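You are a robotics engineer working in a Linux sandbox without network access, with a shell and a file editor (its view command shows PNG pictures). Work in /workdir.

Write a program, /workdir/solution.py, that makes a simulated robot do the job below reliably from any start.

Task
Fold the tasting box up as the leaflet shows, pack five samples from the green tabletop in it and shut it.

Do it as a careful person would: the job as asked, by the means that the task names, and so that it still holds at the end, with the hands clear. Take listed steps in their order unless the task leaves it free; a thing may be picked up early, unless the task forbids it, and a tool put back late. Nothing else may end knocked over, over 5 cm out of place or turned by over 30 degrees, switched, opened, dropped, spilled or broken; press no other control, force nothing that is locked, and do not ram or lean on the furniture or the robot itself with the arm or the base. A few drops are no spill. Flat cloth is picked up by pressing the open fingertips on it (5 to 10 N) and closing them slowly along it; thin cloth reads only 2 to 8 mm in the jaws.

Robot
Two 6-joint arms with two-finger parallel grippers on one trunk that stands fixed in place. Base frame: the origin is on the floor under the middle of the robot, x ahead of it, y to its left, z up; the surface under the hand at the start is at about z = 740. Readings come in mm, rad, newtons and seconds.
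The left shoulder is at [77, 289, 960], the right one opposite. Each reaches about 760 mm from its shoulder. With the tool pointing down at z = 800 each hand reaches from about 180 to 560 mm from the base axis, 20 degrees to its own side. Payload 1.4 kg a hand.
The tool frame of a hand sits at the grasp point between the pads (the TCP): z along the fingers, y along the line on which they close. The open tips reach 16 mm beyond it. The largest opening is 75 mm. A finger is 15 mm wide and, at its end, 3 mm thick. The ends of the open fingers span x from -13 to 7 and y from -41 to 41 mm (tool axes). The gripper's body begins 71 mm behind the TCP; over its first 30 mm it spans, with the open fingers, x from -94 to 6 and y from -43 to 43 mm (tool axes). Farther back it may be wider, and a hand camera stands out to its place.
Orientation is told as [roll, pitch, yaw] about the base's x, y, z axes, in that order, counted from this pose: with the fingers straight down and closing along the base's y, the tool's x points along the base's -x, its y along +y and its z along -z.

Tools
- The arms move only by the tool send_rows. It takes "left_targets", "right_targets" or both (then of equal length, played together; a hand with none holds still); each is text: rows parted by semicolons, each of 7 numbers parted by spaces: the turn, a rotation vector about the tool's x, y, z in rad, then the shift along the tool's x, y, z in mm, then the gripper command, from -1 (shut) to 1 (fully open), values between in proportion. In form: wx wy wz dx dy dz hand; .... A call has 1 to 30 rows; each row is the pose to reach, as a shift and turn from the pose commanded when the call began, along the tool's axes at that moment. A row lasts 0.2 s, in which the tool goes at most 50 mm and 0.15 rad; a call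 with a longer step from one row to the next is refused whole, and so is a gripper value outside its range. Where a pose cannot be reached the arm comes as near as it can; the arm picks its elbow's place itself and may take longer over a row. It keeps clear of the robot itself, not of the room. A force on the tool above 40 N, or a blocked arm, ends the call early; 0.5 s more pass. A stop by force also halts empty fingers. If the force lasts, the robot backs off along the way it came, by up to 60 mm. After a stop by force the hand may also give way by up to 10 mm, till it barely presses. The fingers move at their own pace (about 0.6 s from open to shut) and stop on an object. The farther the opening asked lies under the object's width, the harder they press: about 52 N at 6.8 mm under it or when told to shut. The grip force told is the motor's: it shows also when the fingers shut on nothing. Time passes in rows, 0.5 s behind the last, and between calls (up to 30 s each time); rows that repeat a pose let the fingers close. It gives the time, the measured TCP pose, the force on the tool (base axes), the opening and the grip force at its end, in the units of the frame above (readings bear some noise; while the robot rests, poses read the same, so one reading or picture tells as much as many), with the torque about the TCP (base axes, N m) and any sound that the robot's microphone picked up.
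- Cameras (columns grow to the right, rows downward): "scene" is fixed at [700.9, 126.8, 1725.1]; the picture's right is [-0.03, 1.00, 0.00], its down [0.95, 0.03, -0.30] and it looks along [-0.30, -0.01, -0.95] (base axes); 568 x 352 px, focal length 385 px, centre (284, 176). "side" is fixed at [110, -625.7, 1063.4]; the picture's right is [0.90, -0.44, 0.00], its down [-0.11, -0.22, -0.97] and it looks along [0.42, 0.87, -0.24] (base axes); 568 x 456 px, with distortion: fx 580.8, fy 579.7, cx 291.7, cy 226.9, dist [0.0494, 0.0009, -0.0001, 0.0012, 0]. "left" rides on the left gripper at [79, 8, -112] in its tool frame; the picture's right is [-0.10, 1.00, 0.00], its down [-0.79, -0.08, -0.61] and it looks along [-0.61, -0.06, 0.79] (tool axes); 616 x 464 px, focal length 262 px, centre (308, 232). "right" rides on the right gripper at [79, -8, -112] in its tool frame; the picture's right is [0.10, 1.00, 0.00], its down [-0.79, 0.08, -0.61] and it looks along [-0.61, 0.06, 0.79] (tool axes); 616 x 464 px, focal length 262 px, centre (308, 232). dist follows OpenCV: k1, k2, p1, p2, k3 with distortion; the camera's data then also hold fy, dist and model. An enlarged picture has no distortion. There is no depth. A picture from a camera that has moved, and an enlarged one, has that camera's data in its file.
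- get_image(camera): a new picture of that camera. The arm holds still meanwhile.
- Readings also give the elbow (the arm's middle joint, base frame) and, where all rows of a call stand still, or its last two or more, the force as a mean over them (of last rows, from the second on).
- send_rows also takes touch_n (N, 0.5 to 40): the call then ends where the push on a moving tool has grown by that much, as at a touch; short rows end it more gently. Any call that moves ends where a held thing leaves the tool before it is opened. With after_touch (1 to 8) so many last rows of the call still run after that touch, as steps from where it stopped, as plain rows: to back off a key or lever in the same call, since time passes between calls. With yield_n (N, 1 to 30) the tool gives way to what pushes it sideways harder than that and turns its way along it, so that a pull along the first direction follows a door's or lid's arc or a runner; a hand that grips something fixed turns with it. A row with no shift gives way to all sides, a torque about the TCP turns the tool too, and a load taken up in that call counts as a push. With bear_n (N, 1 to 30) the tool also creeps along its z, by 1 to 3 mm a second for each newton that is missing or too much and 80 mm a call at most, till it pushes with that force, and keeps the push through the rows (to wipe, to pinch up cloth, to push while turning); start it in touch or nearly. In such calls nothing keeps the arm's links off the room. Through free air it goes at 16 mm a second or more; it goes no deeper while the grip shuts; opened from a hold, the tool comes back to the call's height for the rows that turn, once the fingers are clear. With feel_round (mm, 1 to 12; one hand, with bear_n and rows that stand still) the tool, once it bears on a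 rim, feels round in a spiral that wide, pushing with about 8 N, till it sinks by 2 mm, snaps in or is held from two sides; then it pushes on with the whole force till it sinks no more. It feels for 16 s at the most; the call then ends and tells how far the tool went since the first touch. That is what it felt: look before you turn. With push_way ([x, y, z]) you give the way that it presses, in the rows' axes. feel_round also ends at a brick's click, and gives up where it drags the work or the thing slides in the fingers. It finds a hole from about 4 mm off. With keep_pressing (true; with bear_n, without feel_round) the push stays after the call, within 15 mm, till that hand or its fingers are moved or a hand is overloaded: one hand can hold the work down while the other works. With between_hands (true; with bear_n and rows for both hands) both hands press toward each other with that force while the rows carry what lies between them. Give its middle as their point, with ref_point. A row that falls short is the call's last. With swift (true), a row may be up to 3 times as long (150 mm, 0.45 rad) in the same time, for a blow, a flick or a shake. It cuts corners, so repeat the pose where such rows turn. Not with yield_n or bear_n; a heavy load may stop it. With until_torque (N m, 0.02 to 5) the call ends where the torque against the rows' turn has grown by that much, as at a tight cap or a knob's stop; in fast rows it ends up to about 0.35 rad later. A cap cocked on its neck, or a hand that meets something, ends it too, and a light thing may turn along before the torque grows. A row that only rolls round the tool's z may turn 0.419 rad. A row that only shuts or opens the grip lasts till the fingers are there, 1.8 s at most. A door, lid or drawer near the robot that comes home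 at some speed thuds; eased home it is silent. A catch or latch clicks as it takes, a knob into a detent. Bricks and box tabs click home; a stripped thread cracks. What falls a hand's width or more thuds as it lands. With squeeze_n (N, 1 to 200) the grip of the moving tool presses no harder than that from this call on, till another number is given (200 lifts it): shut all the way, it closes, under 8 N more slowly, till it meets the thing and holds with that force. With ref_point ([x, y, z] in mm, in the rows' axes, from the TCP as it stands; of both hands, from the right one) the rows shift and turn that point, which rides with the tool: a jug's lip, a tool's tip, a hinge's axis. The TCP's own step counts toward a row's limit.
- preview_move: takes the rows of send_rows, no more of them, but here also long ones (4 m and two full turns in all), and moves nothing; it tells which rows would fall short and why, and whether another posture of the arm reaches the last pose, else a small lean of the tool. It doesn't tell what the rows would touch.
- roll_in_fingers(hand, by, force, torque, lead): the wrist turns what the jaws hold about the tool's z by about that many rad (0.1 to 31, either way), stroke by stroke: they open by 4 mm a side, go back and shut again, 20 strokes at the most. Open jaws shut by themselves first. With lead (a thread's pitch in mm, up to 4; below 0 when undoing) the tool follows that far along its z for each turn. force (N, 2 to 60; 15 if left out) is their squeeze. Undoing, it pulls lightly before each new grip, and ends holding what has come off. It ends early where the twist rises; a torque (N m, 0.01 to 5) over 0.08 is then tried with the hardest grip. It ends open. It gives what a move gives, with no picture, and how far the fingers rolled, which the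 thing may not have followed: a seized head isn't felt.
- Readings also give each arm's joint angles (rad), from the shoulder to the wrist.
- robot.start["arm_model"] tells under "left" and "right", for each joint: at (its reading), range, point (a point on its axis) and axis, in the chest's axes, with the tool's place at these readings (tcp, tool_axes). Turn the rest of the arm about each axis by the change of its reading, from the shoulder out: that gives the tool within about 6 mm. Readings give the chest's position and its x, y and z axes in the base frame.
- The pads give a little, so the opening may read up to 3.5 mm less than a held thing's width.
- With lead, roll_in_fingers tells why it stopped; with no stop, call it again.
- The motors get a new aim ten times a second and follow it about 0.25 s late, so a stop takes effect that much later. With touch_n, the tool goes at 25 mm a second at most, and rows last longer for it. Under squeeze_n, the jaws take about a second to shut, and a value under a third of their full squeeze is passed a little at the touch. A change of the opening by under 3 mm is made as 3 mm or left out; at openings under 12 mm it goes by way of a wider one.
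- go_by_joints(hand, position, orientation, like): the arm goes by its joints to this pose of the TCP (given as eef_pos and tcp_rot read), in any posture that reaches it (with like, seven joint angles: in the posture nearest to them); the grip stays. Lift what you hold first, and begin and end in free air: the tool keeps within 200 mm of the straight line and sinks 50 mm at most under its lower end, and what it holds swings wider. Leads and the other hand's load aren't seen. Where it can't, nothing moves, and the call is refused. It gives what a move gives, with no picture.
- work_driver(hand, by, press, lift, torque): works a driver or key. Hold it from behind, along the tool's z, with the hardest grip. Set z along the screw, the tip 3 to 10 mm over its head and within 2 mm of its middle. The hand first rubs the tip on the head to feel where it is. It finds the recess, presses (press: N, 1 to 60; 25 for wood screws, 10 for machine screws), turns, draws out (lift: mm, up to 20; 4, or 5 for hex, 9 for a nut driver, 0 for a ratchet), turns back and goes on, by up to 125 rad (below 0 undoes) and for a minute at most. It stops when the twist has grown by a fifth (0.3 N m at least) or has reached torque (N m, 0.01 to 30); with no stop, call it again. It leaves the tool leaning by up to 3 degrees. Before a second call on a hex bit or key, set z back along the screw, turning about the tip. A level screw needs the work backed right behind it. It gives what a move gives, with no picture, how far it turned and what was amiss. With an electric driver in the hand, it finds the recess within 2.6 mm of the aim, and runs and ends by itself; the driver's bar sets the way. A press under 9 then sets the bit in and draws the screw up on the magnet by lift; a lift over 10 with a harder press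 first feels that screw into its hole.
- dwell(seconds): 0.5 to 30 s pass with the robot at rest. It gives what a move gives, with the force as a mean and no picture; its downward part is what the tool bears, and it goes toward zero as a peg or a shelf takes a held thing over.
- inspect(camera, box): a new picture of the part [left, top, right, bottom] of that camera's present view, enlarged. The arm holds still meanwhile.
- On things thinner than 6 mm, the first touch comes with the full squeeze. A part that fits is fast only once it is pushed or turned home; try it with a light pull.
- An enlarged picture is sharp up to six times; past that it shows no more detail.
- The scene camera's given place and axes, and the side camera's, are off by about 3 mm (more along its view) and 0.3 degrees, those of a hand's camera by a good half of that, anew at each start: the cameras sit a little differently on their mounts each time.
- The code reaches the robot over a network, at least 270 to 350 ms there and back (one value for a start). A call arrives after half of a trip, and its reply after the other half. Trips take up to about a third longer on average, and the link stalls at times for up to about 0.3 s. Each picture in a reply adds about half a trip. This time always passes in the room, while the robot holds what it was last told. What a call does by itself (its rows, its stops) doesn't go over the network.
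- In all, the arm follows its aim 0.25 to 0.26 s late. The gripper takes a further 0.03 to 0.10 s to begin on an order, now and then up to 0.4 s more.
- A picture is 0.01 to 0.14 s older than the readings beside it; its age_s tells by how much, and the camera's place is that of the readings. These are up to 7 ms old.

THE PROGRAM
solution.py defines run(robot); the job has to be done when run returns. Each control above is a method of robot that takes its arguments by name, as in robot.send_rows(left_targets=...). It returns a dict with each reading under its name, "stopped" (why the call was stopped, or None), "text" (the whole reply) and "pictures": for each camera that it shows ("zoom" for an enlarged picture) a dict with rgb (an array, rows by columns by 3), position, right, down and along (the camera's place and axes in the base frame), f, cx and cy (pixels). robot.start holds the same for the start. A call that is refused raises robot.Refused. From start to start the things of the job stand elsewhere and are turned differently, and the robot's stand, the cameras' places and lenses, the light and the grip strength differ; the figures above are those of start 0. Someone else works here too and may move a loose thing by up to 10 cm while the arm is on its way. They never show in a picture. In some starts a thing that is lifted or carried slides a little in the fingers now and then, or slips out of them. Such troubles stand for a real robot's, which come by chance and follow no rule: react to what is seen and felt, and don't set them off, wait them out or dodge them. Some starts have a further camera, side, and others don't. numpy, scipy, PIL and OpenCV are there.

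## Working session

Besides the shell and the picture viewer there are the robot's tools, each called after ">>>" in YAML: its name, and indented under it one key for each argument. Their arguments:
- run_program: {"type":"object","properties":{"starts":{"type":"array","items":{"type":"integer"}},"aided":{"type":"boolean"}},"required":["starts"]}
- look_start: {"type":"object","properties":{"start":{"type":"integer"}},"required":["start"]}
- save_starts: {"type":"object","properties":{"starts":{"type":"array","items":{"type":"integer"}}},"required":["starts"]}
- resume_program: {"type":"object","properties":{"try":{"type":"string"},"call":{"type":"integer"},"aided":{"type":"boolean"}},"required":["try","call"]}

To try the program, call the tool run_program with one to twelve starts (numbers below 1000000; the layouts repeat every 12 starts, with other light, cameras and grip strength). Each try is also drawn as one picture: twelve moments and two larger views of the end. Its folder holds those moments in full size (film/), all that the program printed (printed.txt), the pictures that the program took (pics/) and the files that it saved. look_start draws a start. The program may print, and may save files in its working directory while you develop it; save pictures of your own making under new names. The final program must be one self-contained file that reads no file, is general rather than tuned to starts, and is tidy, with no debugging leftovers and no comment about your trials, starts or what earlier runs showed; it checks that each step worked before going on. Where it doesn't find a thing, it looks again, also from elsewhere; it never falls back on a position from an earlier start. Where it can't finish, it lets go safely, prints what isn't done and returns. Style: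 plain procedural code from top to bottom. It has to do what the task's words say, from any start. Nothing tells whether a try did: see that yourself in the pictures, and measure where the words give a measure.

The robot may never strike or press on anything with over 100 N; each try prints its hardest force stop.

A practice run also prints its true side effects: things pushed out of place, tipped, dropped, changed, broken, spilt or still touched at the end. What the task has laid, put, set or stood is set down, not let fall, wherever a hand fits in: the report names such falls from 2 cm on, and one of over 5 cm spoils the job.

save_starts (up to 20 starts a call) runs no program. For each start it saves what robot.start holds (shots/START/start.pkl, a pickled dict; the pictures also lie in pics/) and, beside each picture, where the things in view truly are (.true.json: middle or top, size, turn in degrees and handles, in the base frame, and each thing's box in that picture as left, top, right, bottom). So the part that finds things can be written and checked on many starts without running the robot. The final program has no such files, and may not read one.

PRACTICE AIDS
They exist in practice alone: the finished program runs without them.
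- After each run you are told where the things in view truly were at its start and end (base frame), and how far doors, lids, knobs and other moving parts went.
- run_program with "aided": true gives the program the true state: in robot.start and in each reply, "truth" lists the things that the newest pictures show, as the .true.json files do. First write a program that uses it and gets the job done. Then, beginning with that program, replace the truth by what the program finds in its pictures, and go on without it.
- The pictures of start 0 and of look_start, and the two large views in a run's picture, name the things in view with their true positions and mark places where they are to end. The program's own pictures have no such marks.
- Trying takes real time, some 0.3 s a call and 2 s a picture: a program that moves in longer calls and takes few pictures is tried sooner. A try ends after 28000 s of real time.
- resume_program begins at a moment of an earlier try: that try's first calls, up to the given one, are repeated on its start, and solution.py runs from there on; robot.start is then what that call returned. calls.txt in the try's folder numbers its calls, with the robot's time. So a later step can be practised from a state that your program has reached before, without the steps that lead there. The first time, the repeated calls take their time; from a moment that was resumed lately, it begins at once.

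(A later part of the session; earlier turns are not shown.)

>>> run_program:
  starts: [0,5,7]
  aided: true

```text
start 0: the program ran to its end; ended at 710 s after 284 calls; force stops 5, the hardest at 40 N; side effects: none; picture: runs/049_start0/film.png
truly, at the start (base frame, mm): tasting box middle [419.0, 137.0, 741.0], turned 5.0 degrees; sample middle [547.0, -97.0, 751.0], turned -93.0 degrees; tasting box inside top [418.0, 139.0, 743.0], turned 5.0 degrees; sample middle [363.0, -113.0, 751.0], turned -84.0 degrees; sample middle [502.0, -109.0, 751.0], turned -87.0 degrees; sample middle [447.0, -107.0, 751.0], turned -86.0 degrees; sample middle [621.0, -152.0, 751.0], turned -75.0 degrees; tasting box left side middle [297.0, 127.0, 741.0], turned to -0.0 degrees (shut 90.0, open 0.0); tasting box left front ear middle [306.0, 24.0, 741.0], turned to -0.0 degrees (shut 90.0, open 0.0); tasting box left back ear middle [288.0, 228.0, 741.0], turned to 0.0 degrees (shut 90.0, open 0.0); tasting box front wall middle [427.0, 35.0, 741.0], turned to -0.0 degrees (shut 90.0, open 0.0); tasting box wall top middle [430.0, 6.0, 741.0], turned to 0.0 degrees (shut 90.0, open 0.0); tasting box back wall middle [410.0, 239.0, 741.0], turned to 0.0 degrees (shut 90.0, open 0.0); tasting box inner wall middle [432.0, -22.0, 741.0], turned to 0.0 degrees (shut 90.0, open 0.0); tasting box left lid wing middle [291.0, 329.0, 741.0], turned to 0.0 degrees (shut 90.0, open 0.0); tasting box right side middle [540.0, 147.0, 741.0], turned to -0.0 degrees (shut 90.0, open 0.0)
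truly, at the end (base frame, mm): tasting box middle [409.0, 63.0, 741.0], turned 1.0 degrees; sample middle [547.0, -97.0, 751.0], turned -93.0 degrees; tasting box inside top [409.0, 65.0, 743.0], turned 1.0 degrees; sample middle [363.0, -113.0, 751.0], turned -84.0 degrees; sample middle [502.0, -109.0, 751.0], turned -87.0 degrees; sample middle [447.0, -107.0, 751.0], turned -86.0 degrees; sample middle [621.0, -152.0, 751.0], turned -75.0 degrees; tasting box wall top middle [410.0, -10.0, 793.0], turned to 80.3 degrees (shut 90.0, open 0.0); tasting box inner wall middle [410.0, -6.0, 769.0], turned to 98.8 degrees (shut 90.0, open 0.0); tasting box front wall middle [410.0, -13.0, 767.0], turned to 89.5 degrees (shut 90.0, open 0.0); tasting box left back ear middle [339.0, 136.0, 767.0], turned to 87.6 degrees (shut 90.0, open 0.0); tasting box left side middle [312.0, 61.0, 767.0], turned to 89.9 degrees (shut 90.0, open 0.0); tasting box left front ear middle [343.0, -11.0, 767.0], turned to 89.6 degrees (shut 90.0, open 0.0); tasting box right front ear middle [478.0, -9.0, 768.0], turned to 89.6 degrees (shut 90.0, open 0.0); tasting box right side middle [506.0, 65.0, 767.0], turned to 88.7 degrees (shut 90.0, open 0.0); tasting box back wall middle [407.0, 166.0, 742.0], turned to 0.1 degrees (shut 90.0, open 0.0)
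truly, parts that move: tasting box left side turns from 90 (shut) to 0 (open) degrees: -0 at the start, -0 to 136.7 on the way, 89.9 at the end; tasting box left front ear turns from 90 (shut) to 0 (open) degrees: -0 at the start, -4.5 to 146.9 on the way, 89.6 at the end; tasting box left back ear turns from 90 (shut) to 0 (open) degrees: 0 at the start, -4.5 to 147.9 on the way, 87.6 at the end; tasting box front wall turns from 90 (shut) to 0 (open) degrees: -0 at the start, -2 to 90 on the way, 89.5 at the end; tasting box wall top turns from 90 (shut) to 0 (open) degrees: 0 at the start, -0.2 to 97.3 on the way, 80.3 at the end; tasting box back wall turns from 90 (shut) to 0 (open) degrees: 0 at the start, -0.8 to 1 on the way, 0.1 at the end; tasting box inner wall turns from 90 (shut) to 0 (open) degrees: 0 at the start, -0.1 to 109.8 on the way, 98.8 at the end; tasting box left lid wing turns from 90 (shut) to 0 (open) degrees: 0 at the start, 0 to 0.2 on the way, 0.2 at the end
raising the sides: stopped in row 2 (left hand): the force on the tool passed its limit at 40 N (the readings are from after the stop); the commanded pose is now the measured one; looking again
raising the sides: stopped in row 8 (left hand): the force on the tool passed its limit at 40 N (the readings are from after the stop); the commanded pose is now the measured one; looking again
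raising the sides: stopped in row 7 (left hand): the force on the tool passed its limit at 40 N (the readings are from after the stop); the commanded pose is now the measured one; looking again
raising the sides: stopped in row 11 (left hand): the force on the tool passed its limit at 40 N (the readings are from after the stop); the commanded pose is now the measured one; looking again
raising the sides: stopped in row 10 (left hand): the force on the tool passed its limit at 40 N (the readings are from after the stop); the commanded pose is now the measured one; looking again
reached END rs#68 tei#226 ff#260 wall 1068

start 5: the program ran to its end; ended at 512 s after 225 calls; force stops 4, the hardest at 40 N; side effects: none; picture: runs/049_start5/film.png
truly, at the start (base frame, mm): tasting box middle [530.0, 31.0, 741.0], turned 20.0 degrees; sample middle [467.0, -202.0, 751.0], turned -81.0 degrees; tasting box inside top [530.0, 32.0, 743.0], turned 20.0 degrees; sample middle [710.0, -226.0, 751.0], turned -119.0 degrees; sample middle [535.0, -242.0, 751.0], turned -89.0 degrees; sample middle [395.0, -220.0, 751.0], turned -100.0 degrees; sample middle [606.0, -278.0, 751.0], turned -116.0 degrees; tasting box left back ear middle [381.0, 86.0, 741.0], turned to 0.0 degrees (shut 90.0, open 0.0); tasting box left side middle [415.0, -10.0, 741.0], turned to -0.0 degrees (shut 90.0, open 0.0); tasting box left lid wing middle [357.0, 184.0, 741.0], turned to 0.0 degrees (shut 90.0, open 0.0); tasting box left front ear middle [450.0, -107.0, 741.0], turned to -0.0 degrees (shut 90.0, open 0.0); tasting box back wall middle [496.0, 127.0, 741.0], turned to 0.0 degrees (shut 90.0, open 0.0); tasting box lid middle [463.0, 219.0, 741.0],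 turned to 0.0 degrees (shut 90.0, open 0.0); salver middle [500.0, -448.0, 750.0], turned -90.0 degrees; tasting box inner wall middle [584.0, -119.0, 741.0], turned to 0.0 degrees (shut 90.0, open 0.0); tasting box wall top middle [574.0, -93.0, 741.0], turned to 0.0 degrees (shut 90.0, open 0.0)
truly, at the end (base frame, mm): tasting box middle [466.0, 159.0, 742.0], turned 2.0 degrees; sample middle [467.0, -202.0, 751.0], turned -81.0 degrees; tasting box inside top [466.0, 160.0, 743.0], turned 2.0 degrees; sample middle [710.0, -226.0, 751.0], turned -119.0 degrees; sample middle [535.0, -242.0, 751.0], turned -89.0 degrees; sample middle [395.0, -220.0, 751.0], turned -100.0 degrees; sample middle [606.0, -278.0, 751.0], turned -116.0 degrees; tasting box left side middle [364.0, 155.0, 767.0], turned to 78.6 degrees (shut 90.0, open 0.0); tasting box left back ear middle [360.0, 257.0, 766.0], turned to -1.2 degrees (shut 90.0, open 0.0); tasting box left front ear middle [367.0, 53.0, 766.0], turned to -1.2 degrees (shut 90.0, open 0.0); tasting box back wall middle [462.0, 261.0, 742.0], turned to 0.2 degrees (shut 90.0, open 0.0); tasting box front wall middle [469.0, 56.0, 742.0], turned to 0.2 degrees (shut 90.0, open 0.0); tasting box wall top middle [470.0, 28.0, 742.0], turned to -0.1 degrees (shut 90.0, open 0.0); tasting box right side middle [566.0, 162.0, 767.0], turned to 81.2 degrees (shut 90.0, open 0.0); tasting box inner wall middle [471.0, -1.0, 742.0], turned to -0.1 degrees (shut 90.0, open 0.0); tasting box right back ear middle [563.0, 264.0, 767.0], turned to -0.9 degrees (shut 90.0, open 0.0)
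truly, parts that move: tasting box left back ear turns from 90 (shut) to 0 (open) degrees: 0 at the start, -2.9 to 0.2 on the way, -1.2 at the end; tasting box left side turns from 90 (shut) to 0 (open) degrees: -0 at the start, -0 to 135.7 on the way, 78.6 at the end; tasting box left lid wing turns from 90 (shut) to 0 (open) degrees: 0 at the start, 0 to 0 on the way, 0 at the end; tasting box left front ear turns from 90 (shut) to 0 (open) degrees: -0 at the start, -2.9 to 0.2 on the way, -1.2 at the end; tasting box back wall turns from 90 (shut) to 0 (open) degrees: 0 at the start, -0.1 to 0.4 on the way, 0.2 at the end; tasting box lid turns from 90 (shut) to 0 (open) degrees: 0 at the start, -1.1 to 0 on the way, -0.6 at the end; tasting box inner wall turns from 90 (shut) to 0 (open) degrees: 0 at the start, -0.1 to 0 on the way, -0.1 at the end; tasting box wall top turns from 90 (shut) to 0 (open) degrees: 0 at the start, -0.1 to 0 on the way, -0.1 at the end
raising the sides: stopped in row 5 (left hand): the force on the tool passed its limit at 40 N (the readings are from after the stop); the commanded pose is now the measured one; looking again
raising the sides: stopped in row 4 (left hand): the force on the tool passed its limit at 40 N (the readings are from after the stop); the commanded pose is now the measured one; looking again
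raising the sides: stopped in row 8 (left hand): the force on the tool passed its limit at 40 N (the readings are from after the stop); the commanded pose is now the measured one; looking again
raising the sides: stopped in row 8 (left hand): the force on the tool passed its limit at 40 N (the readings are from after the stop); the commanded pose is now the measured one; looking again
raising the sides: the left hand cannot reach there; looking again
raising the sides: the left hand cannot reach there; looking again
raising the sides: the left hand cannot reach there; looking again
raising the sides: the left hand cannot reach there; looking again
raising the sides: the left hand cannot reach there; looking again
STUCK in raise_sides raising the sides rs#68

start 7: the program ran to its end; ended at 443 s after 196 calls; force stops 5, the hardest at 40 N; side effects: none; picture: runs/049_start7/film.png
truly, at the start (base frame, mm): tasting box middle [348.0, 45.0, 741.0], turned -21.0 degrees; sample middle [540.0, -226.0, 751.0], turned -100.0 degrees; tasting box inside top [349.0, 47.0, 743.0], turned -21.0 degrees; sample middle [423.0, -194.0, 751.0], turned -61.0 degrees; sample middle [256.0, -227.0, 751.0], turned -97.0 degrees; sample middle [516.0, -102.0, 751.0], turned -88.0 degrees; sample middle [323.0, -228.0, 751.0], turned -91.0 degrees; tasting box left front ear middle [198.0, -8.0, 741.0], turned to -0.0 degrees (shut 90.0, open 0.0); tasting box front wall middle [312.0, -51.0, 741.0], turned to -0.0 degrees (shut 90.0, open 0.0); tasting box left side middle [234.0, 88.0, 741.0], turned to -0.0 degrees (shut 90.0, open 0.0); tasting box wall top middle [302.0, -78.0, 741.0], turned to 0.0 degrees (shut 90.0, open 0.0); tasting box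 inner wall middle [292.0, -104.0, 741.0], turned to 0.0 degrees (shut 90.0, open 0.0); salver middle [350.0, -398.0, 750.0], turned -90.0 degrees; tasting box left back ear middle [270.0, 183.0, 741.0], turned to 0.0 degrees (shut 90.0, open 0.0); tasting box right front ear middle [426.0, -94.0, 741.0], turned to -0.0 degrees (shut 90.0, open 0.0); tasting box back wall middle [384.0, 141.0, 741.0], turned to 0.0 degrees (shut 90.0, open 0.0)
truly, at the end (base frame, mm): tasting box middle [472.0, 169.0, 742.0], turned 3.0 degrees; sample middle [540.0, -226.0, 751.0], turned -100.0 degrees; tasting box inside top [472.0, 171.0, 743.0], turned 3.0 degrees; sample middle [423.0, -194.0, 751.0], turned -61.0 degrees; sample middle [256.0, -227.0, 751.0], turned -97.0 degrees; sample middle [516.0, -102.0, 751.0], turned -88.0 degrees; sample middle [323.0, -228.0, 751.0], turned -91.0 degrees; tasting box left side middle [355.0, 163.0, 757.0], turned to 36.1 degrees (shut 90.0, open 0.0); tasting box left back ear middle [350.0, 265.0, 757.0], turned to 0.2 degrees (shut 90.0, open 0.0); salver middle [350.0, -398.0, 750.0], turned -90.0 degrees; tasting box left front ear middle [361.0, 61.0, 756.0], turned to -0.1 degrees (shut 90.0, open 0.0); tasting box back wall middle [467.0, 271.0, 742.0], turned to 0.1 degrees (shut 90.0, open 0.0); tasting box front wall middle [477.0, 67.0, 742.0], turned to 0.3 degrees (shut 90.0, open 0.0); tasting box wall top middle [479.0, 38.0, 742.0], turned to -0.2 degrees (shut 90.0, open 0.0); tasting box left lid wing middle [350.0, 365.0, 742.0], turned to 0.3 degrees (shut 90.0, open 0.0); tasting box right side middle [573.0, 174.0, 767.0], turned to 79.6 degrees (shut 90.0, open 0.0)
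truly, parts that move: tasting box left front ear turns from 90 (shut) to 0 (open) degrees: -0 at the start, -0.1 to -0 on the way, -0.1 at the end; tasting box front wall turns from 90 (shut) to 0 (open) degrees: -0 at the start, -0 to 1 on the way, 0.3 at the end; tasting box left side turns from 90 (shut) to 0 (open) degrees: -0 at the start, -0 to 73.4 on the way, 36.1 at the end; tasting box wall top turns from 90 (shut) to 0 (open) degrees: 0 at the start, -0.2 to 0 on the way, -0.2 at the end; tasting box inner wall turns from 90 (shut) to 0 (open) degrees: 0 at the start, -0.2 to 0 on the way, -0.2 at the end; tasting box left back ear turns from 90 (shut) to 0 (open) degrees: 0 at the start, 0 to 0.2 on the way, 0.2 at the end; tasting box right front ear turns from 90 (shut) to 0 (open) degrees: -0 at the start, -5.1 to -0 on the way, -0.6 at the end; tasting box back wall turns from 90 (shut) to 0 (open) degrees: 0 at the start, 0 to 0.4 on the way, 0.1 at the end
raising the sides: stopped in row 1 (left hand): the force on the tool passed its limit at 40 N (the readings are from after the stop); the commanded pose is now the measured one; looking again
raising the sides: stopped in row 5 (left hand): the force on the tool passed its limit at 40 N (the readings are from after the stop); the commanded pose is now the measured one; looking again
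raising the sides: stopped in row 3 (left hand): the force on the tool passed its limit at 40 N (the readings are from after the stop); the commanded pose is now the measured one; looking again
raising the sides: stopped in row 18 (left hand): the force on the tool passed its limit at 40 N (the readings are from after the stop); the commanded pose is now the measured one; looking again
raising the sides: stopped in row 2 (left hand): the force on the tool passed its limit at 40 N (the readings are from after the stop); the commanded pose is now the measured one; looking again
raising the sides: the left hand cannot reach there; looking again
raising the sides: the left hand cannot reach there; looking again
raising the sides: the left hand cannot reach there; looking again
raising the sides: the left hand cannot reach there; looking again
raising the sides: the left hand cannot reach there; looking again
raising the sides: the left hand cannot reach there; looking again
raising the sides: the left hand cannot reach there; looking again
STUCK in raise_sides raising the sides rs#67
```

```bash
cd /workdir; cat > vb.sh <<'E'
#!/bin/bash
# vb.sh RUN from to : compact verbose log between call numbers
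awk -v a=$2 -v b=$3 '{ if (match($0,/#[0-9]+/)) n=substr($0,RSTART+1,RLENGTH-1)+0; if (n>=a && n<=b) print }' /workdir/runs/$1/verb.txt | sed -E 's/^ *[0-9]+ +//; s/\| TRUE \[\(\[([0-9-]+)\.0, ([0-9-]+)\.0, [0-9]+\.0\], ([0-9-]+)\.0, ([0-9.-]+)\)\]/|\1,\2,\3/; s/ +/ /g; s/\[ /[/g; s/\.0 / /g; s/the force on the tool passed its limit.*/FORCE/' | cut -c1-${W:-170}
E
chmod +x vb.sh; ./vb.sh 049_start0 68 226 | grep -v "let_go" | head -120
```

```text
==== #68 raise_sides
#69 raise_side l[110 7 67] e[-4 -3 1] F[-11 4 0] w75 N0 |419,137,5 
#71 look l moved 0: fs=4 x=424 y=139 yaw=5 |419,137,5 
#72 rock_side l[114 8 -3] e[-2 -2 -4] F[-3 -1 9] w75 N0 |419,137,5 
#73 rock_side l[113 8 -4] e[0 -2 -3] F[8 -2 21] w68.8 N10 |420,137,5 
#74 rock_side l[110 8 6] e[-2 -2 -2] F[4 0 19] w67 N10 |420,137,5 fs=23
#75 rock_side l[104 7 11] e[-3 -3 -4] F[2 -1 16] w52 N0 |420,137,5 fs=11
#76 raise_side l[111 10 59] e[-3 0 -7] F[14 -6 0] w75 N0 |418,137,5 fs=11
#78 look l moved 1: fs=11 x=424 y=140 yaw=5 |418,137,5 fs=11
#79 rock_side l[113 6 -3] e[-3 -4 -4] F[-5 1 8] w75 N0 |418,137,5 fs=11
#80 rock_side l[113 6 -4] e[0 -4 -3] F[6 -3 21] w68.2 N15 |420,137,5 fs=12
#81 rock_side l[109 7 6] e[-2 -3 -2] F[2 -1 20] w65.8 N9 |420,137,5 fs=34
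#82 rock_side l[107 6 12] e[0 -4 -3] F[3 -1 16] w55.2 N3 |418,137,5 fs=46
#83 rock_side l[107 6 14] e[6 -4 -1] F[5 -2 10] w47 N13 |412,137,4 fs=46
#84 raise_side l[112 11 56] e[-2 1 -10] F[13 -5 0] w74.5 N0 |409,138,4 fs=20
#86 look l moved 10: fs=15 x=414 y=140 yaw=4 |409,138,4 fs=20
#87 rock_side l[114 9 -2] e[-1 -1 -4] F[0 -1 9] w74.5 N0 |409,138,4 fs=20
#88 rock_side l[112 9 -4] e[-1 -1 -3] F[0 1 21] w65.8 N12 |411,138,4 fs=20
#89 rock_side l[108 9 5] e[-2 -1 -2] F[4 -1 20] w60 N7 |410,138,4 fs=43
#90 rock_side l[110 9 10] e[5 -1 -3] F[4 -1 14] w44.2 N14 |406,137,4 fs=53
#91 rock_side l[108 9 14] e[12 -1 2] F[7 0 9] w43.5 N10 |406,137,4 fs=63
#92 raise_side l[115 9 58] e[1 -1 -8] F[12 -4 -1] w75 N0 |401,137,4 fs=29
#94 look l moved 8: fs=30 x=406 y=140 yaw=4 |401,137,4 fs=29
#95 rock_side l[108 8 -2] e[-3 -2 -4] F[-2 1 9] w75 N0 |401,137,4 fs=29
#96 rock_side l[102 8 -4] e[-6 -2 -3] F[2 -1 20] w54.5 N8 |404,137,4 fs=50
#97 rock_side l[89 9 2] e[-11 -1 -5] F[2 -1 20] w30.8 N0 |404,138,4 fs=92
#98 raise_side l[108 10 56] e[-6 0 -10] F[-4 0 -2] w75 N0 |401,137,3 fs=48
#100 look l moved 0: fs=49 x=406 y=140 yaw=3 |401,137,3 fs=48
#101 crease_side l[87 12 -3] e[-4 2 -6] F[1 0 21] w75 N0 |395,138,3 fs=48
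#102 crease_side l[61 13 4] e[1 3 -2] F[5 0 16] w24 N2 |392,137,3 fs=134
#104 raise_side l[112 9 68] e[-2 -1 2] F[-12 5 -1] w75 N0 |392,136,3 fs=77
#106 look l moved 9: fs=77 x=397 y=138 yaw=3 |392,136,3 fs=77
#107 crease_side l[74 8 -2] e[-3 -2 -5] F[2 0 21] w74.8 N0 |392,136,3 fs=77
#108 crease_side l[56 10 5] e[9 0 -1] F[8 0 12] w25 N5 |382,135,2 fs=137 fbe=-5 ffe=-5
#110 raise_side l[111 11 67] e[-3 1 1] F[-10 4 0] w75 N0 |377,133,2 fs=81
#112 look l moved 14: fs=80 x=383 y=136 yaw=2 |377,133,2 fs=81
#113 raise_side l[-116 11 65] e[-2 1 -1] F[5 -4 -2] w75 N0 |377,133,2 fs=81
#115 look l moved 0: ns=1 fs=84 x=383 y=136 yaw=2 |377,133,2 fs=81
#116 rock_side l[-121 13 -1] e[-5 3 -1] F[1 -1 6] w75 N0 |377,133,2 
#117 rock_side l[-117 13 -2] e[-4 3 1] F[-5 2 21] w62.8 N15 |376,133,2 fs=81
#118 rock_side l[-115 12 7] e[0 2 0] F[-4 2 23] w61.5 N9 |376,133,2 ns=19 fs=81
#119 rock_side l[-110 11 10] e[2 1 -3] F[-1 1 19] w43.8 N0 |375,132,2 ns=8 fs=81
#120 raise_side l[-115 11 65] e[-1 1 -1] F[-4 3 0] w75 N0 |372,134,3 ns=8 fs=77
#122 look l moved 5: ns=8 fs=77 x=378 y=136 yaw=3 |372,134,3 ns=8 fs=77
#123 rock_side l[-119 12 -1] e[-3 2 -1] F[0 -1 7] w75 N0 |372,134,3 ns=8
#124 rock_side l[-116 12 -2] e[-3 2 1] F[-4 0 22] w64 N14 |370,133,3 ns=8 fs=77
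#125 rock_side l[-114 11 8] e[1 1 0] F[-3 1 24] w61.8 N10 |370,133,3 ns=32 fs=77
#126 rock_side l[-115 10 11] e[-4 0 -3] F[-2 0 17] w47.2 N11 |374,133,4 ns=43 fs=77
#127 rock_side l[-112 10 15] e[-9 0 1] F[-4 2 18] w47 N11 |375,133,4 ns=48 fs=77
#128 raise_side l[-116 12 65] e[-2 2 -1] F[-4 2 0] w74.5 N0 |374,134,4 ns=20 fs=68
#130 look l moved 2: ns=22 fs=68 x=380 y=137 yaw=4 |374,134,4 ns=20 fs=68
#131 rock_side l[-118 12 0] e[-4 2 -1] F[1 -1 8] w74.5 N0 |374,134,4 ns=20
#132 rock_side l[-114 12 -1] e[-4 2 0] F[-5 0 22] w62.8 N14 |372,134,4 ns=20
#133 rock_side l[-112 11 8] e[0 1 0] F[-2 0 21] w57.2 N7 |372,134,4 ns=42 fs=68
#134 rock_side l[-116 11 9] e[-8 1 -4] F[-4 2 18] w44.2 N10 |371,134,4 ns=66 fs=68
#135 rock_side l[-113 11 13] e[-13 1 0] F[-3 2 16] w44 N9 |372,134,4 ns=71 fs=68
#136 raise_side l[-116 12 66] e[-2 2 0] F[-5 4 0] w75 N0 |373,134,4 ns=35 fs=65
#138 look l moved 1: ns=37 fs=65 x=379 y=137 yaw=4 |373,134,4 ns=35 fs=65
#139 crease_side l[-102 10 0] e[-4 0 -3] F[1 -2 21] w75 N0 |376,134,4 ns=34 fs=65
#140 send_rows STOP stopped in row 2 (left hand): FORCE
#142 look moved 16: ns=37 fs=65 x=395 y=138 yaw=5 |389,136,5 ns=35 fs=66
#144 raise_side l[112 13 68] e[-2 3 2] F[-11 5 0] w75 N0 |389,136,5 fs=66
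#146 look l moved 0: ns=32 fs=67 x=395 y=138 yaw=5 |389,136,5 fs=66
#147 crease_side l[78 12 -1] e[-1 2 -4] F[3 -1 21] w75 N0 |389,135,5 fs=68 ns=35
#148 crease_side l[59 12 5] e[7 2 -1] F[6 0 14] w24.8 N4 |381,135,4 fs=137 fbe=-4 ffe=-4 ns=35
#150 raise_side l[112 9 67] e[-2 -1 1] F[-12 4 0] w74.5 N0 |379,133,4 fs=81
#152 look l moved 11: ns=32 fs=81 x=385 y=135 yaw=4 |379,133,4 fs=81
#153 raise_side l[-116 10 65] e[-2 0 -1] F[6 -4 -1] w74.5 N0 |379,133,4 ns=35 fs=81
#155 look l moved 0: ns=36 fs=86 x=385 y=135 yaw=4 |379,133,4 ns=35 fs=81
#156 rock_side l[-111 12 1] e[-2 2 -1] F[2 -1 7] w74.5 N0 |379,133,4 ns=35 fs=81
#157 rock_side l[-99 12 -1] e[6 2 0] F[-2 1 19] w45.2 N4 |377,132,3 ns=59 fs=81
#158 rock_side l[-87 11 3] e[10 1 -3] F[-3 2 20] w22.8 N9 |377,132,3 ns=102 fs=81
#159 raise_side l[-115 11 65] e[-1 1 -1] F[0 2 -4] w75 N0 |378,133,3 ns=50 fs=81
#161 look l moved 1: ns=51 fs=86 x=384 y=135 yaw=3 |378,133,3 ns=50 fs=81
#162 crease_side l[-94 10 1] e[-4 0 -2] F[-1 -2 22] w75 N0 |378,133,3 ns=50 fs=81
#163 crease_side l[-72 9 5] e[-5 -1 -1] F[-5 2 21] w24.2 N3 |378,132,3 ns=134 fs=81
#165 raise_side l[-111 8 64] e[3 -2 -2] F[5 -4 -2] w75 N0 |378,132,3 ns=78 fs=81
#167 look l moved 1: ns=78 fs=85 x=384 y=135 yaw=3 |378,132,3 ns=78 fs=81
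#168 crease_side l[-80 10 0] e[-3 0 -3] F[1 -3 20] w75 N0 |378,132,3 ns=78 fs=81
#169 send_rows STOP stopped in row 8 (left hand): FORCE
#171 look moved 30: ns=77 fs=83 x=414 y=139 yaw=6 |408,137,6 ns=78 nbe=-1 nfe=-1 fs=81
#173 raise_side l[-114 11 64] e[0 1 -2] F[6 -3 -2] w75 N0 |408,137,6 ns=78 nbe=-1 nfe=-1 fs=81
#175 look l moved 0: ns=79 fs=84 x=413 y=139 yaw=6 |408,137,6 ns=78 nbe=-1 nfe=-1 fs=81
#176 crease_side l[-81 10 0] e[-4 0 -3] F[-3 1 21] w75 N0 |408,137,6 ns=78 nbe=-1 nfe=-1 fs=81
#177 send_rows STOP stopped in row 7 (left hand): FORCE
#179 look moved 31: ns=79 fs=80 x=443 y=147 yaw=9 |438,145,9 ns=78 nbe=-1 nfe=-1 fs=80
place ns=79 fs=80 x=395 y=160 yaw=0 room 35
#181 take_side l[104 -1 74] e[2 -1 4] F[-11 3 0] w50 N0 |438,145,9 fs=80 ns=78
#183 look l moved 1: ns=79 fs=78 x=443 y=147 yaw=9 |438,145,9 fs=80 ns=78
#184 pinch l[101 2 24] e[5 2 9] F[12 -4 3] w2 N48 |442,146,9 fs=91 ns=78
#185 carry l[96 6 72] e[0 6 -3] F[-1 1 -3] w40 N0 |400,156,1 fs=81 ns=78
#187 look l moved 11: ns=82 fs=81 x=406 y=158 yaw=1 |400,156,1 fs=81 ns=78
#188 raise_side l[-116 12 64] e[-2 2 -2] F[5 -3 -2] w75 N0 |400,156,1 ns=78 nbe=-1 nfe=-1 fs=81
#190 look l moved 0: ns=78 fs=84 x=406 y=158 yaw=1 |400,156,1 ns=78 nbe=-1 nfe=-1 fs=81
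#191 crease_side l[-82 11 0] e[-5 1 -3] F[0 -2 22] w75 N0 |400,156,1 ns=78 nbe=-1 nfe=-1 fs=81
#192 send_rows STOP stopped in row 11 (left hand): FORCE
#194 look moved 40: ns=80 fs=81 x=446 y=162 yaw=5 |440,159,5 ns=79 fs=81
place ns=80 fs=81 x=395 y=160 yaw=0 room 35
#196 take_side l[104 0 74] e[2 0 4] F[-10 3 -1] w50.5 N0 |440,159,5 fs=81 ns=79
#198 look l moved 1: ns=80 fs=80 x=445 y=161 yaw=5 |440,159,5 fs=81 ns=79
#199 pinch l[100 2 24] e[4 2 9] F[11 -4 3] w2 N52 |443,159,5 fs=91 ns=79
#200 carry l[95 3 72] e[-2 3 -3] F[0 1 -3] w40 N0 |399,156,1 fs=81 ns=78
#202 look l moved 10: ns=82 fs=82 x=405 y=159 yaw=1 |399,156,1 fs=81 ns=78
#203 raise_side l[-115 9 64] e[-1 -1 -2] F[5 -2 -2] w75 N0 |399,156,1 ns=78 fs=81
#205 look l moved 0: ns=78 fs=84 x=405 y=159 yaw=1 |399,156,1 ns=78 fs=81
#206 crease_side l[-82 9 0] e[-5 -1 -3] F[0 -2 22] w75 N0 |399,157,1 ns=78 fs=81
#207 send_rows STOP stopped in row 10 (left hand): FORCE
#209 look moved 37: ns=80 fs=81 x=441 y=162 yaw=5 |436,160,5 ns=79 nbe=-1 nfe=-1 fs=81
place ns=80 fs=81 x=395 y=160 yaw=0 room 35
#211 take_side l[103 -1 72] e[0 -1 2] F[-11 4 0] w50 N0 |436,160,5 fs=81 ns=79
#213 look l moved 1: ns=80 fs=81 x=441 y=162 yaw=4 |436,160,5 fs=81 ns=79
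#214 pinch l[99 1 21] e[3 1 6] F[11 -4 2] w2 N52 |438,161,4 fs=91 ns=79
#215 carry l[97 5 72] e[1 5 -3] F[1 0 -3] w40 N0 |399,161,1 fs=81 ns=79
#217 look l moved 10: ns=82 fs=82 x=404 y=163 yaw=1 |399,161,1 fs=81 ns=79
#218 raise_side l[-114 11 66] e[0 1 0] F[4 -3 -2] w75 N0 |399,161,1 ns=79 nbe=-1 nfe=-1 fs=81
#220 look l moved 0: ns=79 fs=83 x=405 y=163 yaw=1 |399,161,1 ns=79 nbe=-1 nfe=-1 fs=81
#221 crease_side l[-80 9 0] e[-3 -1 -3] F[-1 -1 21] w75 N0 |399,161,1 ns=79 nbe=-1 nfe=-1 fs=81
#222 crease_side l[-66 7 5] e[-13 -3 -1] F[-7 0 20] w25.2 N4 |402,160,1 ns=137 nbe=-4 nfe=-4 fs=81
#224 raise_side l[-113 10 65] e[1 0 -1] F[4 -3 -1] w74.8 N0 |403,160,1 ns=81 fs=81
#226 look l moved 4: ns=81 fs=83 x=408 y=163 yaw=1 |403,160,1 ns=81 fs=81
```

```bash
cd /workdir && W=200 ./vb.sh 049_start0 226 300 | sed -E 's/ w75 N0//g; s/(ns|fs)=(7[5-9]|8[0-4]) ?//g' | grep -v "let_go"; grep -h -B1 STOP runs/049_start[57]/verb.txt | grep -v "STOP\|^--" | sed -E 's/^ *[0-9]+ +//; s/ +/ /g; s/TRUE//' | cut -c1-130
```

```text
#226 look l moved 4: x=408 y=163 yaw=1 |403,160,1 
==== #226 turn_ears_in
place x=395 y=160 yaw=0 room 35
#227 work_on_ears r[-138 -638 196] e[-1 3 1] F[0 0 0] |403,160,1 
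#228 work_on_ears r[67 -163 -1] e[-11 5 -4] F[1 0 15] w0 N40 |403,160,1 
#229 turn_ear l[-105 -105 76] e[-1 1 -1] F[-4 6 0] w55.8 N0 |403,160,1 
#231 look l moved 0: x=408 y=162 yaw=1 |403,160,1 
#232 pinch l[-97 -106 27] e[0 0 5] F[-6 6 3] w2 N52 |401,160,1 ns=90 
#233 turn_ear l[-78 -46 27] e[1 -1 5] F[3 -4 4] w2.2 N52 |401,160,1 nfe=147 ns=91 
#236 turn_ear l[-104 105 75] e[-1 -1 -2] F[6 0 -1] w56 N0 |401,160,1 
#238 look l moved 1: nfe=81 x=407 y=162 yaw=1 |401,160,1 
#239 pinch l[-96 108 26] e[1 2 4] F[-5 0 6] w2 N52 |401,161,1 fw=-2 ns=90
#240 turn_ear l[-76 46 25] e[3 1 3] F[6 0 3] w2.2 N52 |401,161,1 nbe=147 ns=92 nfe=82
#243 turn_ear l[102 113 85] e[-1 -1 3] F[-11 1 0] w56 N0 |401,161,1 
#245 look l moved 1: ns=86 nfe=83 nbe=80 x=407 y=163 yaw=1 |401,161,1 
#246 pinch l[99 114 34] e[2 0 7] F[7 -2 3] w2 N51 |403,161,1 fw=-1 fs=90
#247 turn_ear l[72 43 34] e[2 1 7] F[6 -1 2] w2 N51 |403,161,1 fbe=141 fs=91 nbe=88 nfe=82
#249 work_on_ears l[57 77 74] e[1 1 -4] F[-1 -1 -3] w30 N0 r[68 -162 3] e[-11 6 0] F[-6 -3 3] w0 N40 |403,161,1 fbe=84 nbe=88
#250 work_on_ears r[-84 -171 -1] e[-9 -3 -4] F[-6 -4 20] w0 N40 |406,167,1 fbe=84 nfe=82 nbe=88
#251 turn_ear l[103 -114 85] e[-1 0 3] F[-10 4 -1] w56 N0 |406,167,1 nfe=82 fbe=84 nbe=88
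#253 look l moved 7: ns=85 nfe=83 nbe=82 fbe=80 x=412 y=168 yaw=1 |406,167,1 nfe=82 fbe=84 nbe=88
#254 pinch l[98 -115 33] e[1 -1 6] F[11 -4 3] w2 N52 |407,167,1 nfe=82 fs=90 fbe=84
#255 turn_ear l[70 -41 33] e[-1 1 6] F[4 -2 1] w2 N51 |407,167,1 ffe=140 fs=91 nfe=82 fbe=84 
#257 work_on_ears l[57 -78 73] e[1 -1 -5] F[-1 0 -3] w30 N0 r[-88 -172 3] e[-7 1 0] F[-2 -1 7] w0 N40 |409,167,1 ffe=78 nfe=82 fbe=84 nbe=88
#258 work_on_ears r[-8 -228 105] e[-8 2 -5] F[-7 -2 0] |409,167,1 ffe=78 nfe=82 fbe=84 nbe=88
#260 look l moved 2: ns=86 nfe=85 nbe=87 fs=87 ffe=78 fbe=84 x=414 y=169 yaw=1 |409,167,1 ffe=78 nfe=82 fbe=84 nbe=88
==== #260 fold_front
#261 take_side l[-103 41 69] e[-1 -1 -1] F[5 -4 0] w50 N0 |409,167,1 nbe=88 nfe=82 fbe=84
#263 look l moved 0: nfe=86 nbe=87 fs=87 ffe=79 fbe=84 x=414 y=170 yaw=1 |409,167,1 nbe=88 nfe=82 fbe=84
#264 pinch l[-101 42 16] e[-5 0 1] F[-6 0 5] w2 N52 |402,166,1 nbe=88 ns=92 nfe=82 fbe=84
#267 raise_front l[-94 43 15] e[2 1 0] F[-1 0 20] w2 N52 r[27 -197 96] e[-8 2 -6] F[8 3 -2] |413,171,3 nbe=88 ns=90 iw=1 wt=1 nfe=86 fw=38 ffe=78
#270 look r moved 6: front=40 ns=91 nfe=87 nbe=87 ffe=79 fbe=84 x=419 y=173 yaw=3 |413,171,3 nbe=88 ns=90 iw=1 wt=1 nfe=86 fw=38 ffe=78
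#271 roll_front l[-100 46 15] e[-1 3 0] F[-1 3 18] w2 N52 r[26 -196 57] e[-9 1 -5] F[8 0 -3] w15.5 N0 |408,63,1 nbe=88 ns=90 iw=1 wt=1 fw=37 nfe=86 ffe=78
#273 look r moved 5: front=39 ns=92 nfe=87 nbe=87 ffe=79 fbe=84 x=414 y=66 yaw=1 |408,63,1 nbe=88 ns=90 iw=1 wt=1 fw=37 nfe=86 ffe=78
#275 roll_front r[22 -71 5] e[-13 2 -8] F[8 7 -2] w8.5 N39 |409,64,1 fw=90 iw=110 wt=70 nbe=88 ns=90 ffe=90 nfe=90 fs=88
#276 lock_front r[1 -74 19] e[-9 -1 -6] F[8 6 -2] w27.5 N0 |409,64,1 fw=90 iw=103 wt=76 nbe=88 ns=90 nfe=90 ffe=90 fs=88
#277 lock_front r[0 -70 19] e[-10 3 -6] F[9 6 0] w9 N28 |409,64,1 iw=103 fw=90 wt=78 nbe=88 ns=90 nfe=90 ffe=90 fs=89
#278 lock_front r[0 -69 18] e[-10 4 -2] F[0 0 12] w9 N28 |409,63,1 iw=103 fw=90 wt=78 nbe=88 ns=90 nfe=90 ffe=90 fs=89
#279 lock_front r[-1 -70 16] e[-11 3 0] F[-1 -2 21] w9 N28 |409,63,1 iw=102 fw=90 wt=78 nbe=88 ns=90 nfe=90 ffe=90 fs=89
#280 send_rows {'heard': 'click, click'}
#280 lock_front r[-4 -72 12] e[-14 1 0] F[-2 -1 28] w9 N28 |409,63,1 iw=100 fw=90 wt=81 nbe=88 ns=90 nfe=90 ffe=90 fs=89
#281 work_on_front l[-95 42 79] e[1 2 -1] F[0 1 -4] w30 N0 r[2 -71 76] e[-8 2 -4] F[-2 -2 -3] w30 N0 |409,63,1 wt=80 iw=99 fw=90 nbe=88 ns=90 nfe=90 ffe=90 fs=89
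#284 look l r moved 1: front=92 top=85 inner=95 ns=91 nfe=88 nbe=87 fs=92 ffe=88 fbe=84 x=413 y=67 yaw=1 |409,63,1 wt=80 iw=99 fw=90 nbe=88 ns=90 nfe=90 ffe=90 fs=89
#88 rock_side l[109 8 9] e[-2 -2 1] F[ 2 0 21] w64.2 N9 |  [([406.0, 154.0, 741.0], 15.0, 0)] fs=35
#105 rock_side l[106 12 9] e[-2 2 1] F[ 3 -1 21] w60.0 N8 |  [([394.0, 151.0, 741.0], 13.0, 0)] fs=48
#166 crease_side l[77 14 1] e[-3 4 -2] F[-5 4 22] w75.0 N0 |  [([424.0, 164.0, 741.0], 6.0, 0)] fs=68 ffe=-1 l=-1
#210 crease_side l[-81 11 2] e[-4 1 -1] F[-2 -1 23] w74.7 N0 |  [([434.0, 155.0, 741.0], -1.0, 0)] ns=78 nbe=-1 nfe=-1 fs=81
#99 rock_side l[102 10 16] e[11 0 5] F[ 5 -2 10] w34.4 N8 |  [([318.0, 57.0, 741.0], -24.0, 0)] fs=78
#160 crease_side l[-101 11 1] e[-3 1 -2] F[-1 0 22] w74.5 N0 |  [([415.0, 167.0, 741.0], 1.0, 0)] ns=34 fs=80
#168 crease_side l[-102 10 1] e[-4 0 -2] F[ 0 -2 22] w74.9 N0 |  [([436.0, 168.0, 741.0], 2.0, 0)] ns=36 fs=80
#175 look l moved 0: ns=40 fs=80 x=450 y=163 yaw=2 |  [([454.0, 169.0, 742.0], 2.0, 0)] ns=36 fs=80
#183 crease_side l[-102 9 1] e[-3 -1 -2] F[-2 0 22] w74.6 N0 |  [([460.0, 169.0, 741.0], 3.0, 0)] ns=33 fs=80
```

```bash
cd /workdir && ./vb.sh 049_start5 68 166 | sed -E 's/ w7[45](\.[0-9])? N0//g' | grep -v "let_go\|raise_side" | cut -c1-110; ./vb.sh 049_start7 96 104 | cut -c1-110
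```

```text
place x=395 y=160 yaw=20 room 132
#69 slide l[-25 32 69] e[-5 -3 -1] F[-12 6 1] w0 N40 |530,31,20 
#71 look l moved 0: x=530 y=36 yaw=20 |530,31,20 
#73 slide l[-18 37 70] e[2 2 0] F[1 1 -3] w0 N39 |404,155,15 
#75 look l moved 9: x=404 y=159 yaw=15 |404,155,15 
#78 look l moved 0: fs=2 x=404 y=159 yaw=15 |404,155,15 
#79 rock_side l[116 7 1] e[-1 -3 -1] F[2 -2 10] |404,155,15 
#80 rock_side l[114 7 0] e[1 -3 1] F[6 -1 21] w67.5 N13 |406,155,15 
#81 rock_side l[111 8 10] e[-1 -2 2] F[5 -1 22] w66 N13 |406,155,15 fs=23
#82 rock_side l[105 8 12] e[-4 -2 -2] F[-1 -2 17] w43.5 N0 |406,155,15 fs=12
#85 look l moved 1: fs=12 x=405 y=158 yaw=15 |405,154,15 fs=12
#86 rock_side l[114 7 1] e[-2 -3 -1] F[2 -2 11] |405,154,15 fs=12
#87 rock_side l[113 8 0] e[0 -2 1] F[6 -2 21] w67.8 N14 |406,154,15 fs=13
#88 rock_side l[109 8 9] e[-2 -2 1] F[2 0 21] w64.2 N9 |406,154,15 fs=35
#89 send_rows STOP stopped in row 5 (left hand): FORCE
#91 look moved 6: fs=5 x=399 y=156 yaw=14 |399,152,14 fs=20
#95 look l moved 1: fs=18 x=400 y=156 yaw=15 |399,152,14 fs=20
#96 rock_side l[113 8 1] e[-2 -2 -1] F[0 -2 10] |399,153,14 fs=20
#97 rock_side l[111 9 0] e[0 -1 1] F[5 -2 21] w66.9 N13 |401,153,14 fs=20
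#98 rock_side l[108 9 9] e[-2 -1 1] F[2 -1 21] w61.5 N8 |401,153,14 fs=43
#99 rock_side l[107 9 15] e[2 -1 1] F[6 0 5] w50.1 N0 |396,152,14 fs=55
#102 look l moved 8: fs=25 x=392 y=155 yaw=14 |392,151,13 fs=25
#103 rock_side l[113 11 1] e[0 1 -1] F[-1 1 9] |392,151,13 fs=25
#104 rock_side l[110 11 0] e[1 1 1] F[5 -1 22] w65.4 N14 |394,151,13 fs=25
#105 rock_side l[106 12 9] e[-2 2 1] F[3 -1 21] w60 N8 |394,151,13 fs=48
#106 send_rows STOP stopped in row 4 (left hand): FORCE
#108 look moved 12: fs=29 x=383 y=148 yaw=12 |383,145,12 fs=27
#112 look l moved 0: fs=28 x=383 y=148 yaw=12 |383,145,12 fs=27
#113 rock_side l[110 7 1] e[-2 -3 0] F[-1 0 9] |383,145,12 fs=27
#114 rock_side l[109 8 0] e[1 -2 1] F[4 -2 21] w66.3 N12 |385,145,12 fs=28
#115 rock_side l[105 8 9] e[-2 -2 1] F[3 -1 20] w59.1 N7 |385,145,12 fs=52
#116 rock_side l[107 7 13] e[6 -3 0] F[3 -1 15] w41.4 N15 |377,144,11 fs=60
#117 rock_side l[104 7 18] e[12 -3 6] F[4 0 11] w37.5 N9 |377,144,11 fs=74
#120 look l moved 7: fs=34 x=377 y=146 yaw=11 |377,142,11 fs=35
#121 rock_side l[108 11 1] e[-1 1 -1] F[-1 1 9] |377,142,11 fs=35
#122 rock_side l[101 11 0] e[-5 1 1] F[-2 2 21] w50.7 N7 |379,142,11 fs=53
#123 rock_side l[87 12 4] e[-12 2 -2] F[2 -2 21] w23.1 N7 |380,142,11 fs=102
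#126 look l moved 2: fs=52 x=375 y=144 yaw=11 |375,141,11 fs=50
#127 crease_side l[88 11 1] e[-1 1 -2] F[4 0 23] |372,140,10 fs=50
#128 crease_side l[66 12 8] e[4 2 1] F[4 1 17] w24.6 N4 |371,140,10 fs=135 fbe=-1 ffe=-1
#132 look l moved 6: fs=79 x=370 y=142 yaw=10 |370,139,10 fs=78 fbe=-1 ffe=-1
#133 crease_side l[76 12 1] e[-1 2 -2] F[1 1 22] |370,139,10 fs=78 fbe=-1 ffe=-1
#134 crease_side l[61 12 9] e[11 2 3] F[6 2 13] w25.2 N4 |364,138,9 fs=138 fbe=-8 ffe=-8
#138 look l moved 10: fs=86 x=361 y=139 yaw=9 |360,135,9 fs=82
place fs=86 x=430 y=160 yaw=0 room 129
#139 take_side l[100 0 65] e[-3 0 -5] F[10 -4 -1] w50.1 N0 |360,135,9 fs=82
#141 look l moved 2: fs=86 x=363 y=139 yaw=10 |360,135,9 fs=82
#142 pinch l[97 0 19] e[0 0 4] F[10 -3 2] w2.1 N51 |363,135,9 fs=89
#143 carry l[97 -4 72] e[0 -4 -3] F[7 -4 -1] w40.2 N0 |428,152,0 fs=82
#145 look l moved 5: fs=82 x=427 y=155 yaw=1 |428,152,0 fs=82
#148 look l moved 0: fs=86 x=428 y=156 yaw=1 |428,152,0 fs=82
#149 rock_side l[-119 13 0] e[-2 3 0] F[0 0 8] |428,152,0 
#150 rock_side l[-116 13 -1] e[-3 3 2] F[-6 0 23] w64.8 N10 |427,151,0 fs=82
#151 rock_side l[-99 12 5] e[16 2 -3] F[0 1 21] w26.7 N0 |424,150,0 fs=82
#154 look l moved 3: ns=1 fs=85 x=424 y=155 yaw=0 |425,151,0 fs=82
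#155 rock_side l[-120 13 0] e[-3 3 0] F[0 0 9] |425,151,0 
#156 rock_side l[-116 13 -1] e[-3 3 2] F[-3 0 22] w63.9 N14 |424,151,0 ns=1 fs=82
#157 rock_side l[-114 12 9] e[1 2 2] F[-6 -1 25] w62.7 N9 |424,151,0 ns=20 fs=82
#158 rock_side l[-113 11 15] e[-1 1 1] F[-4 2 20] w53.7 N3 |425,150,0 ns=34 fs=82
#159 rock_side l[-118 7 0] e[-12 -3 -15] F[-8 0 11] w25.8 N0 |406,158,8 ns=14 fs=52
#162 look l moved 13: ns=10 fs=68 x=424 y=168 yaw=6 |424,164,6 ns=11 fs=66
#165 look l moved 0: ns=8 fs=65 x=424 y=168 yaw=6 |424,164,6 fs=66 ffe=-1 l=-1
#166 crease_side l[77 14 1] e[-3 4 -2] F[-5 4 22] |424,164,6 fs=68 ffe=-1 l=-1
#96 rock_side l[109 10 -2] e[0 0 -1] F[5 -3 22] w66.4 N10 |326,53,-23 fs=29
#97 rock_side l[105 11 7] e[-1 1 -1] F[3 -1 20] w57.4 N7 |326,54,-23 fs=54
#98 rock_side l[105 11 11] e[5 1 -2] F[3 -1 14] w40 N10 |319,57,-24 fs=64
#99 rock_side l[102 10 16] e[11 0 5] F[5 -2 10] w34.4 N8 |318,57,-24 fs=78
#100 send_rows STOP stopped in row 1 (left hand): FORCE
#101 let_go l[76 9 110] e[2 0 0] F[0 1 -3] w66.8 N0 |311,60,-24 fs=38
#102 look moved 14: fs=39 x=308 y=55 yaw=-24 |311,60,-24 fs=38
#104 raise_side l[113 10 67] e[-1 0 1] F[-9 8 0] w74.8 N0 |311,60,-24 fs=38
```

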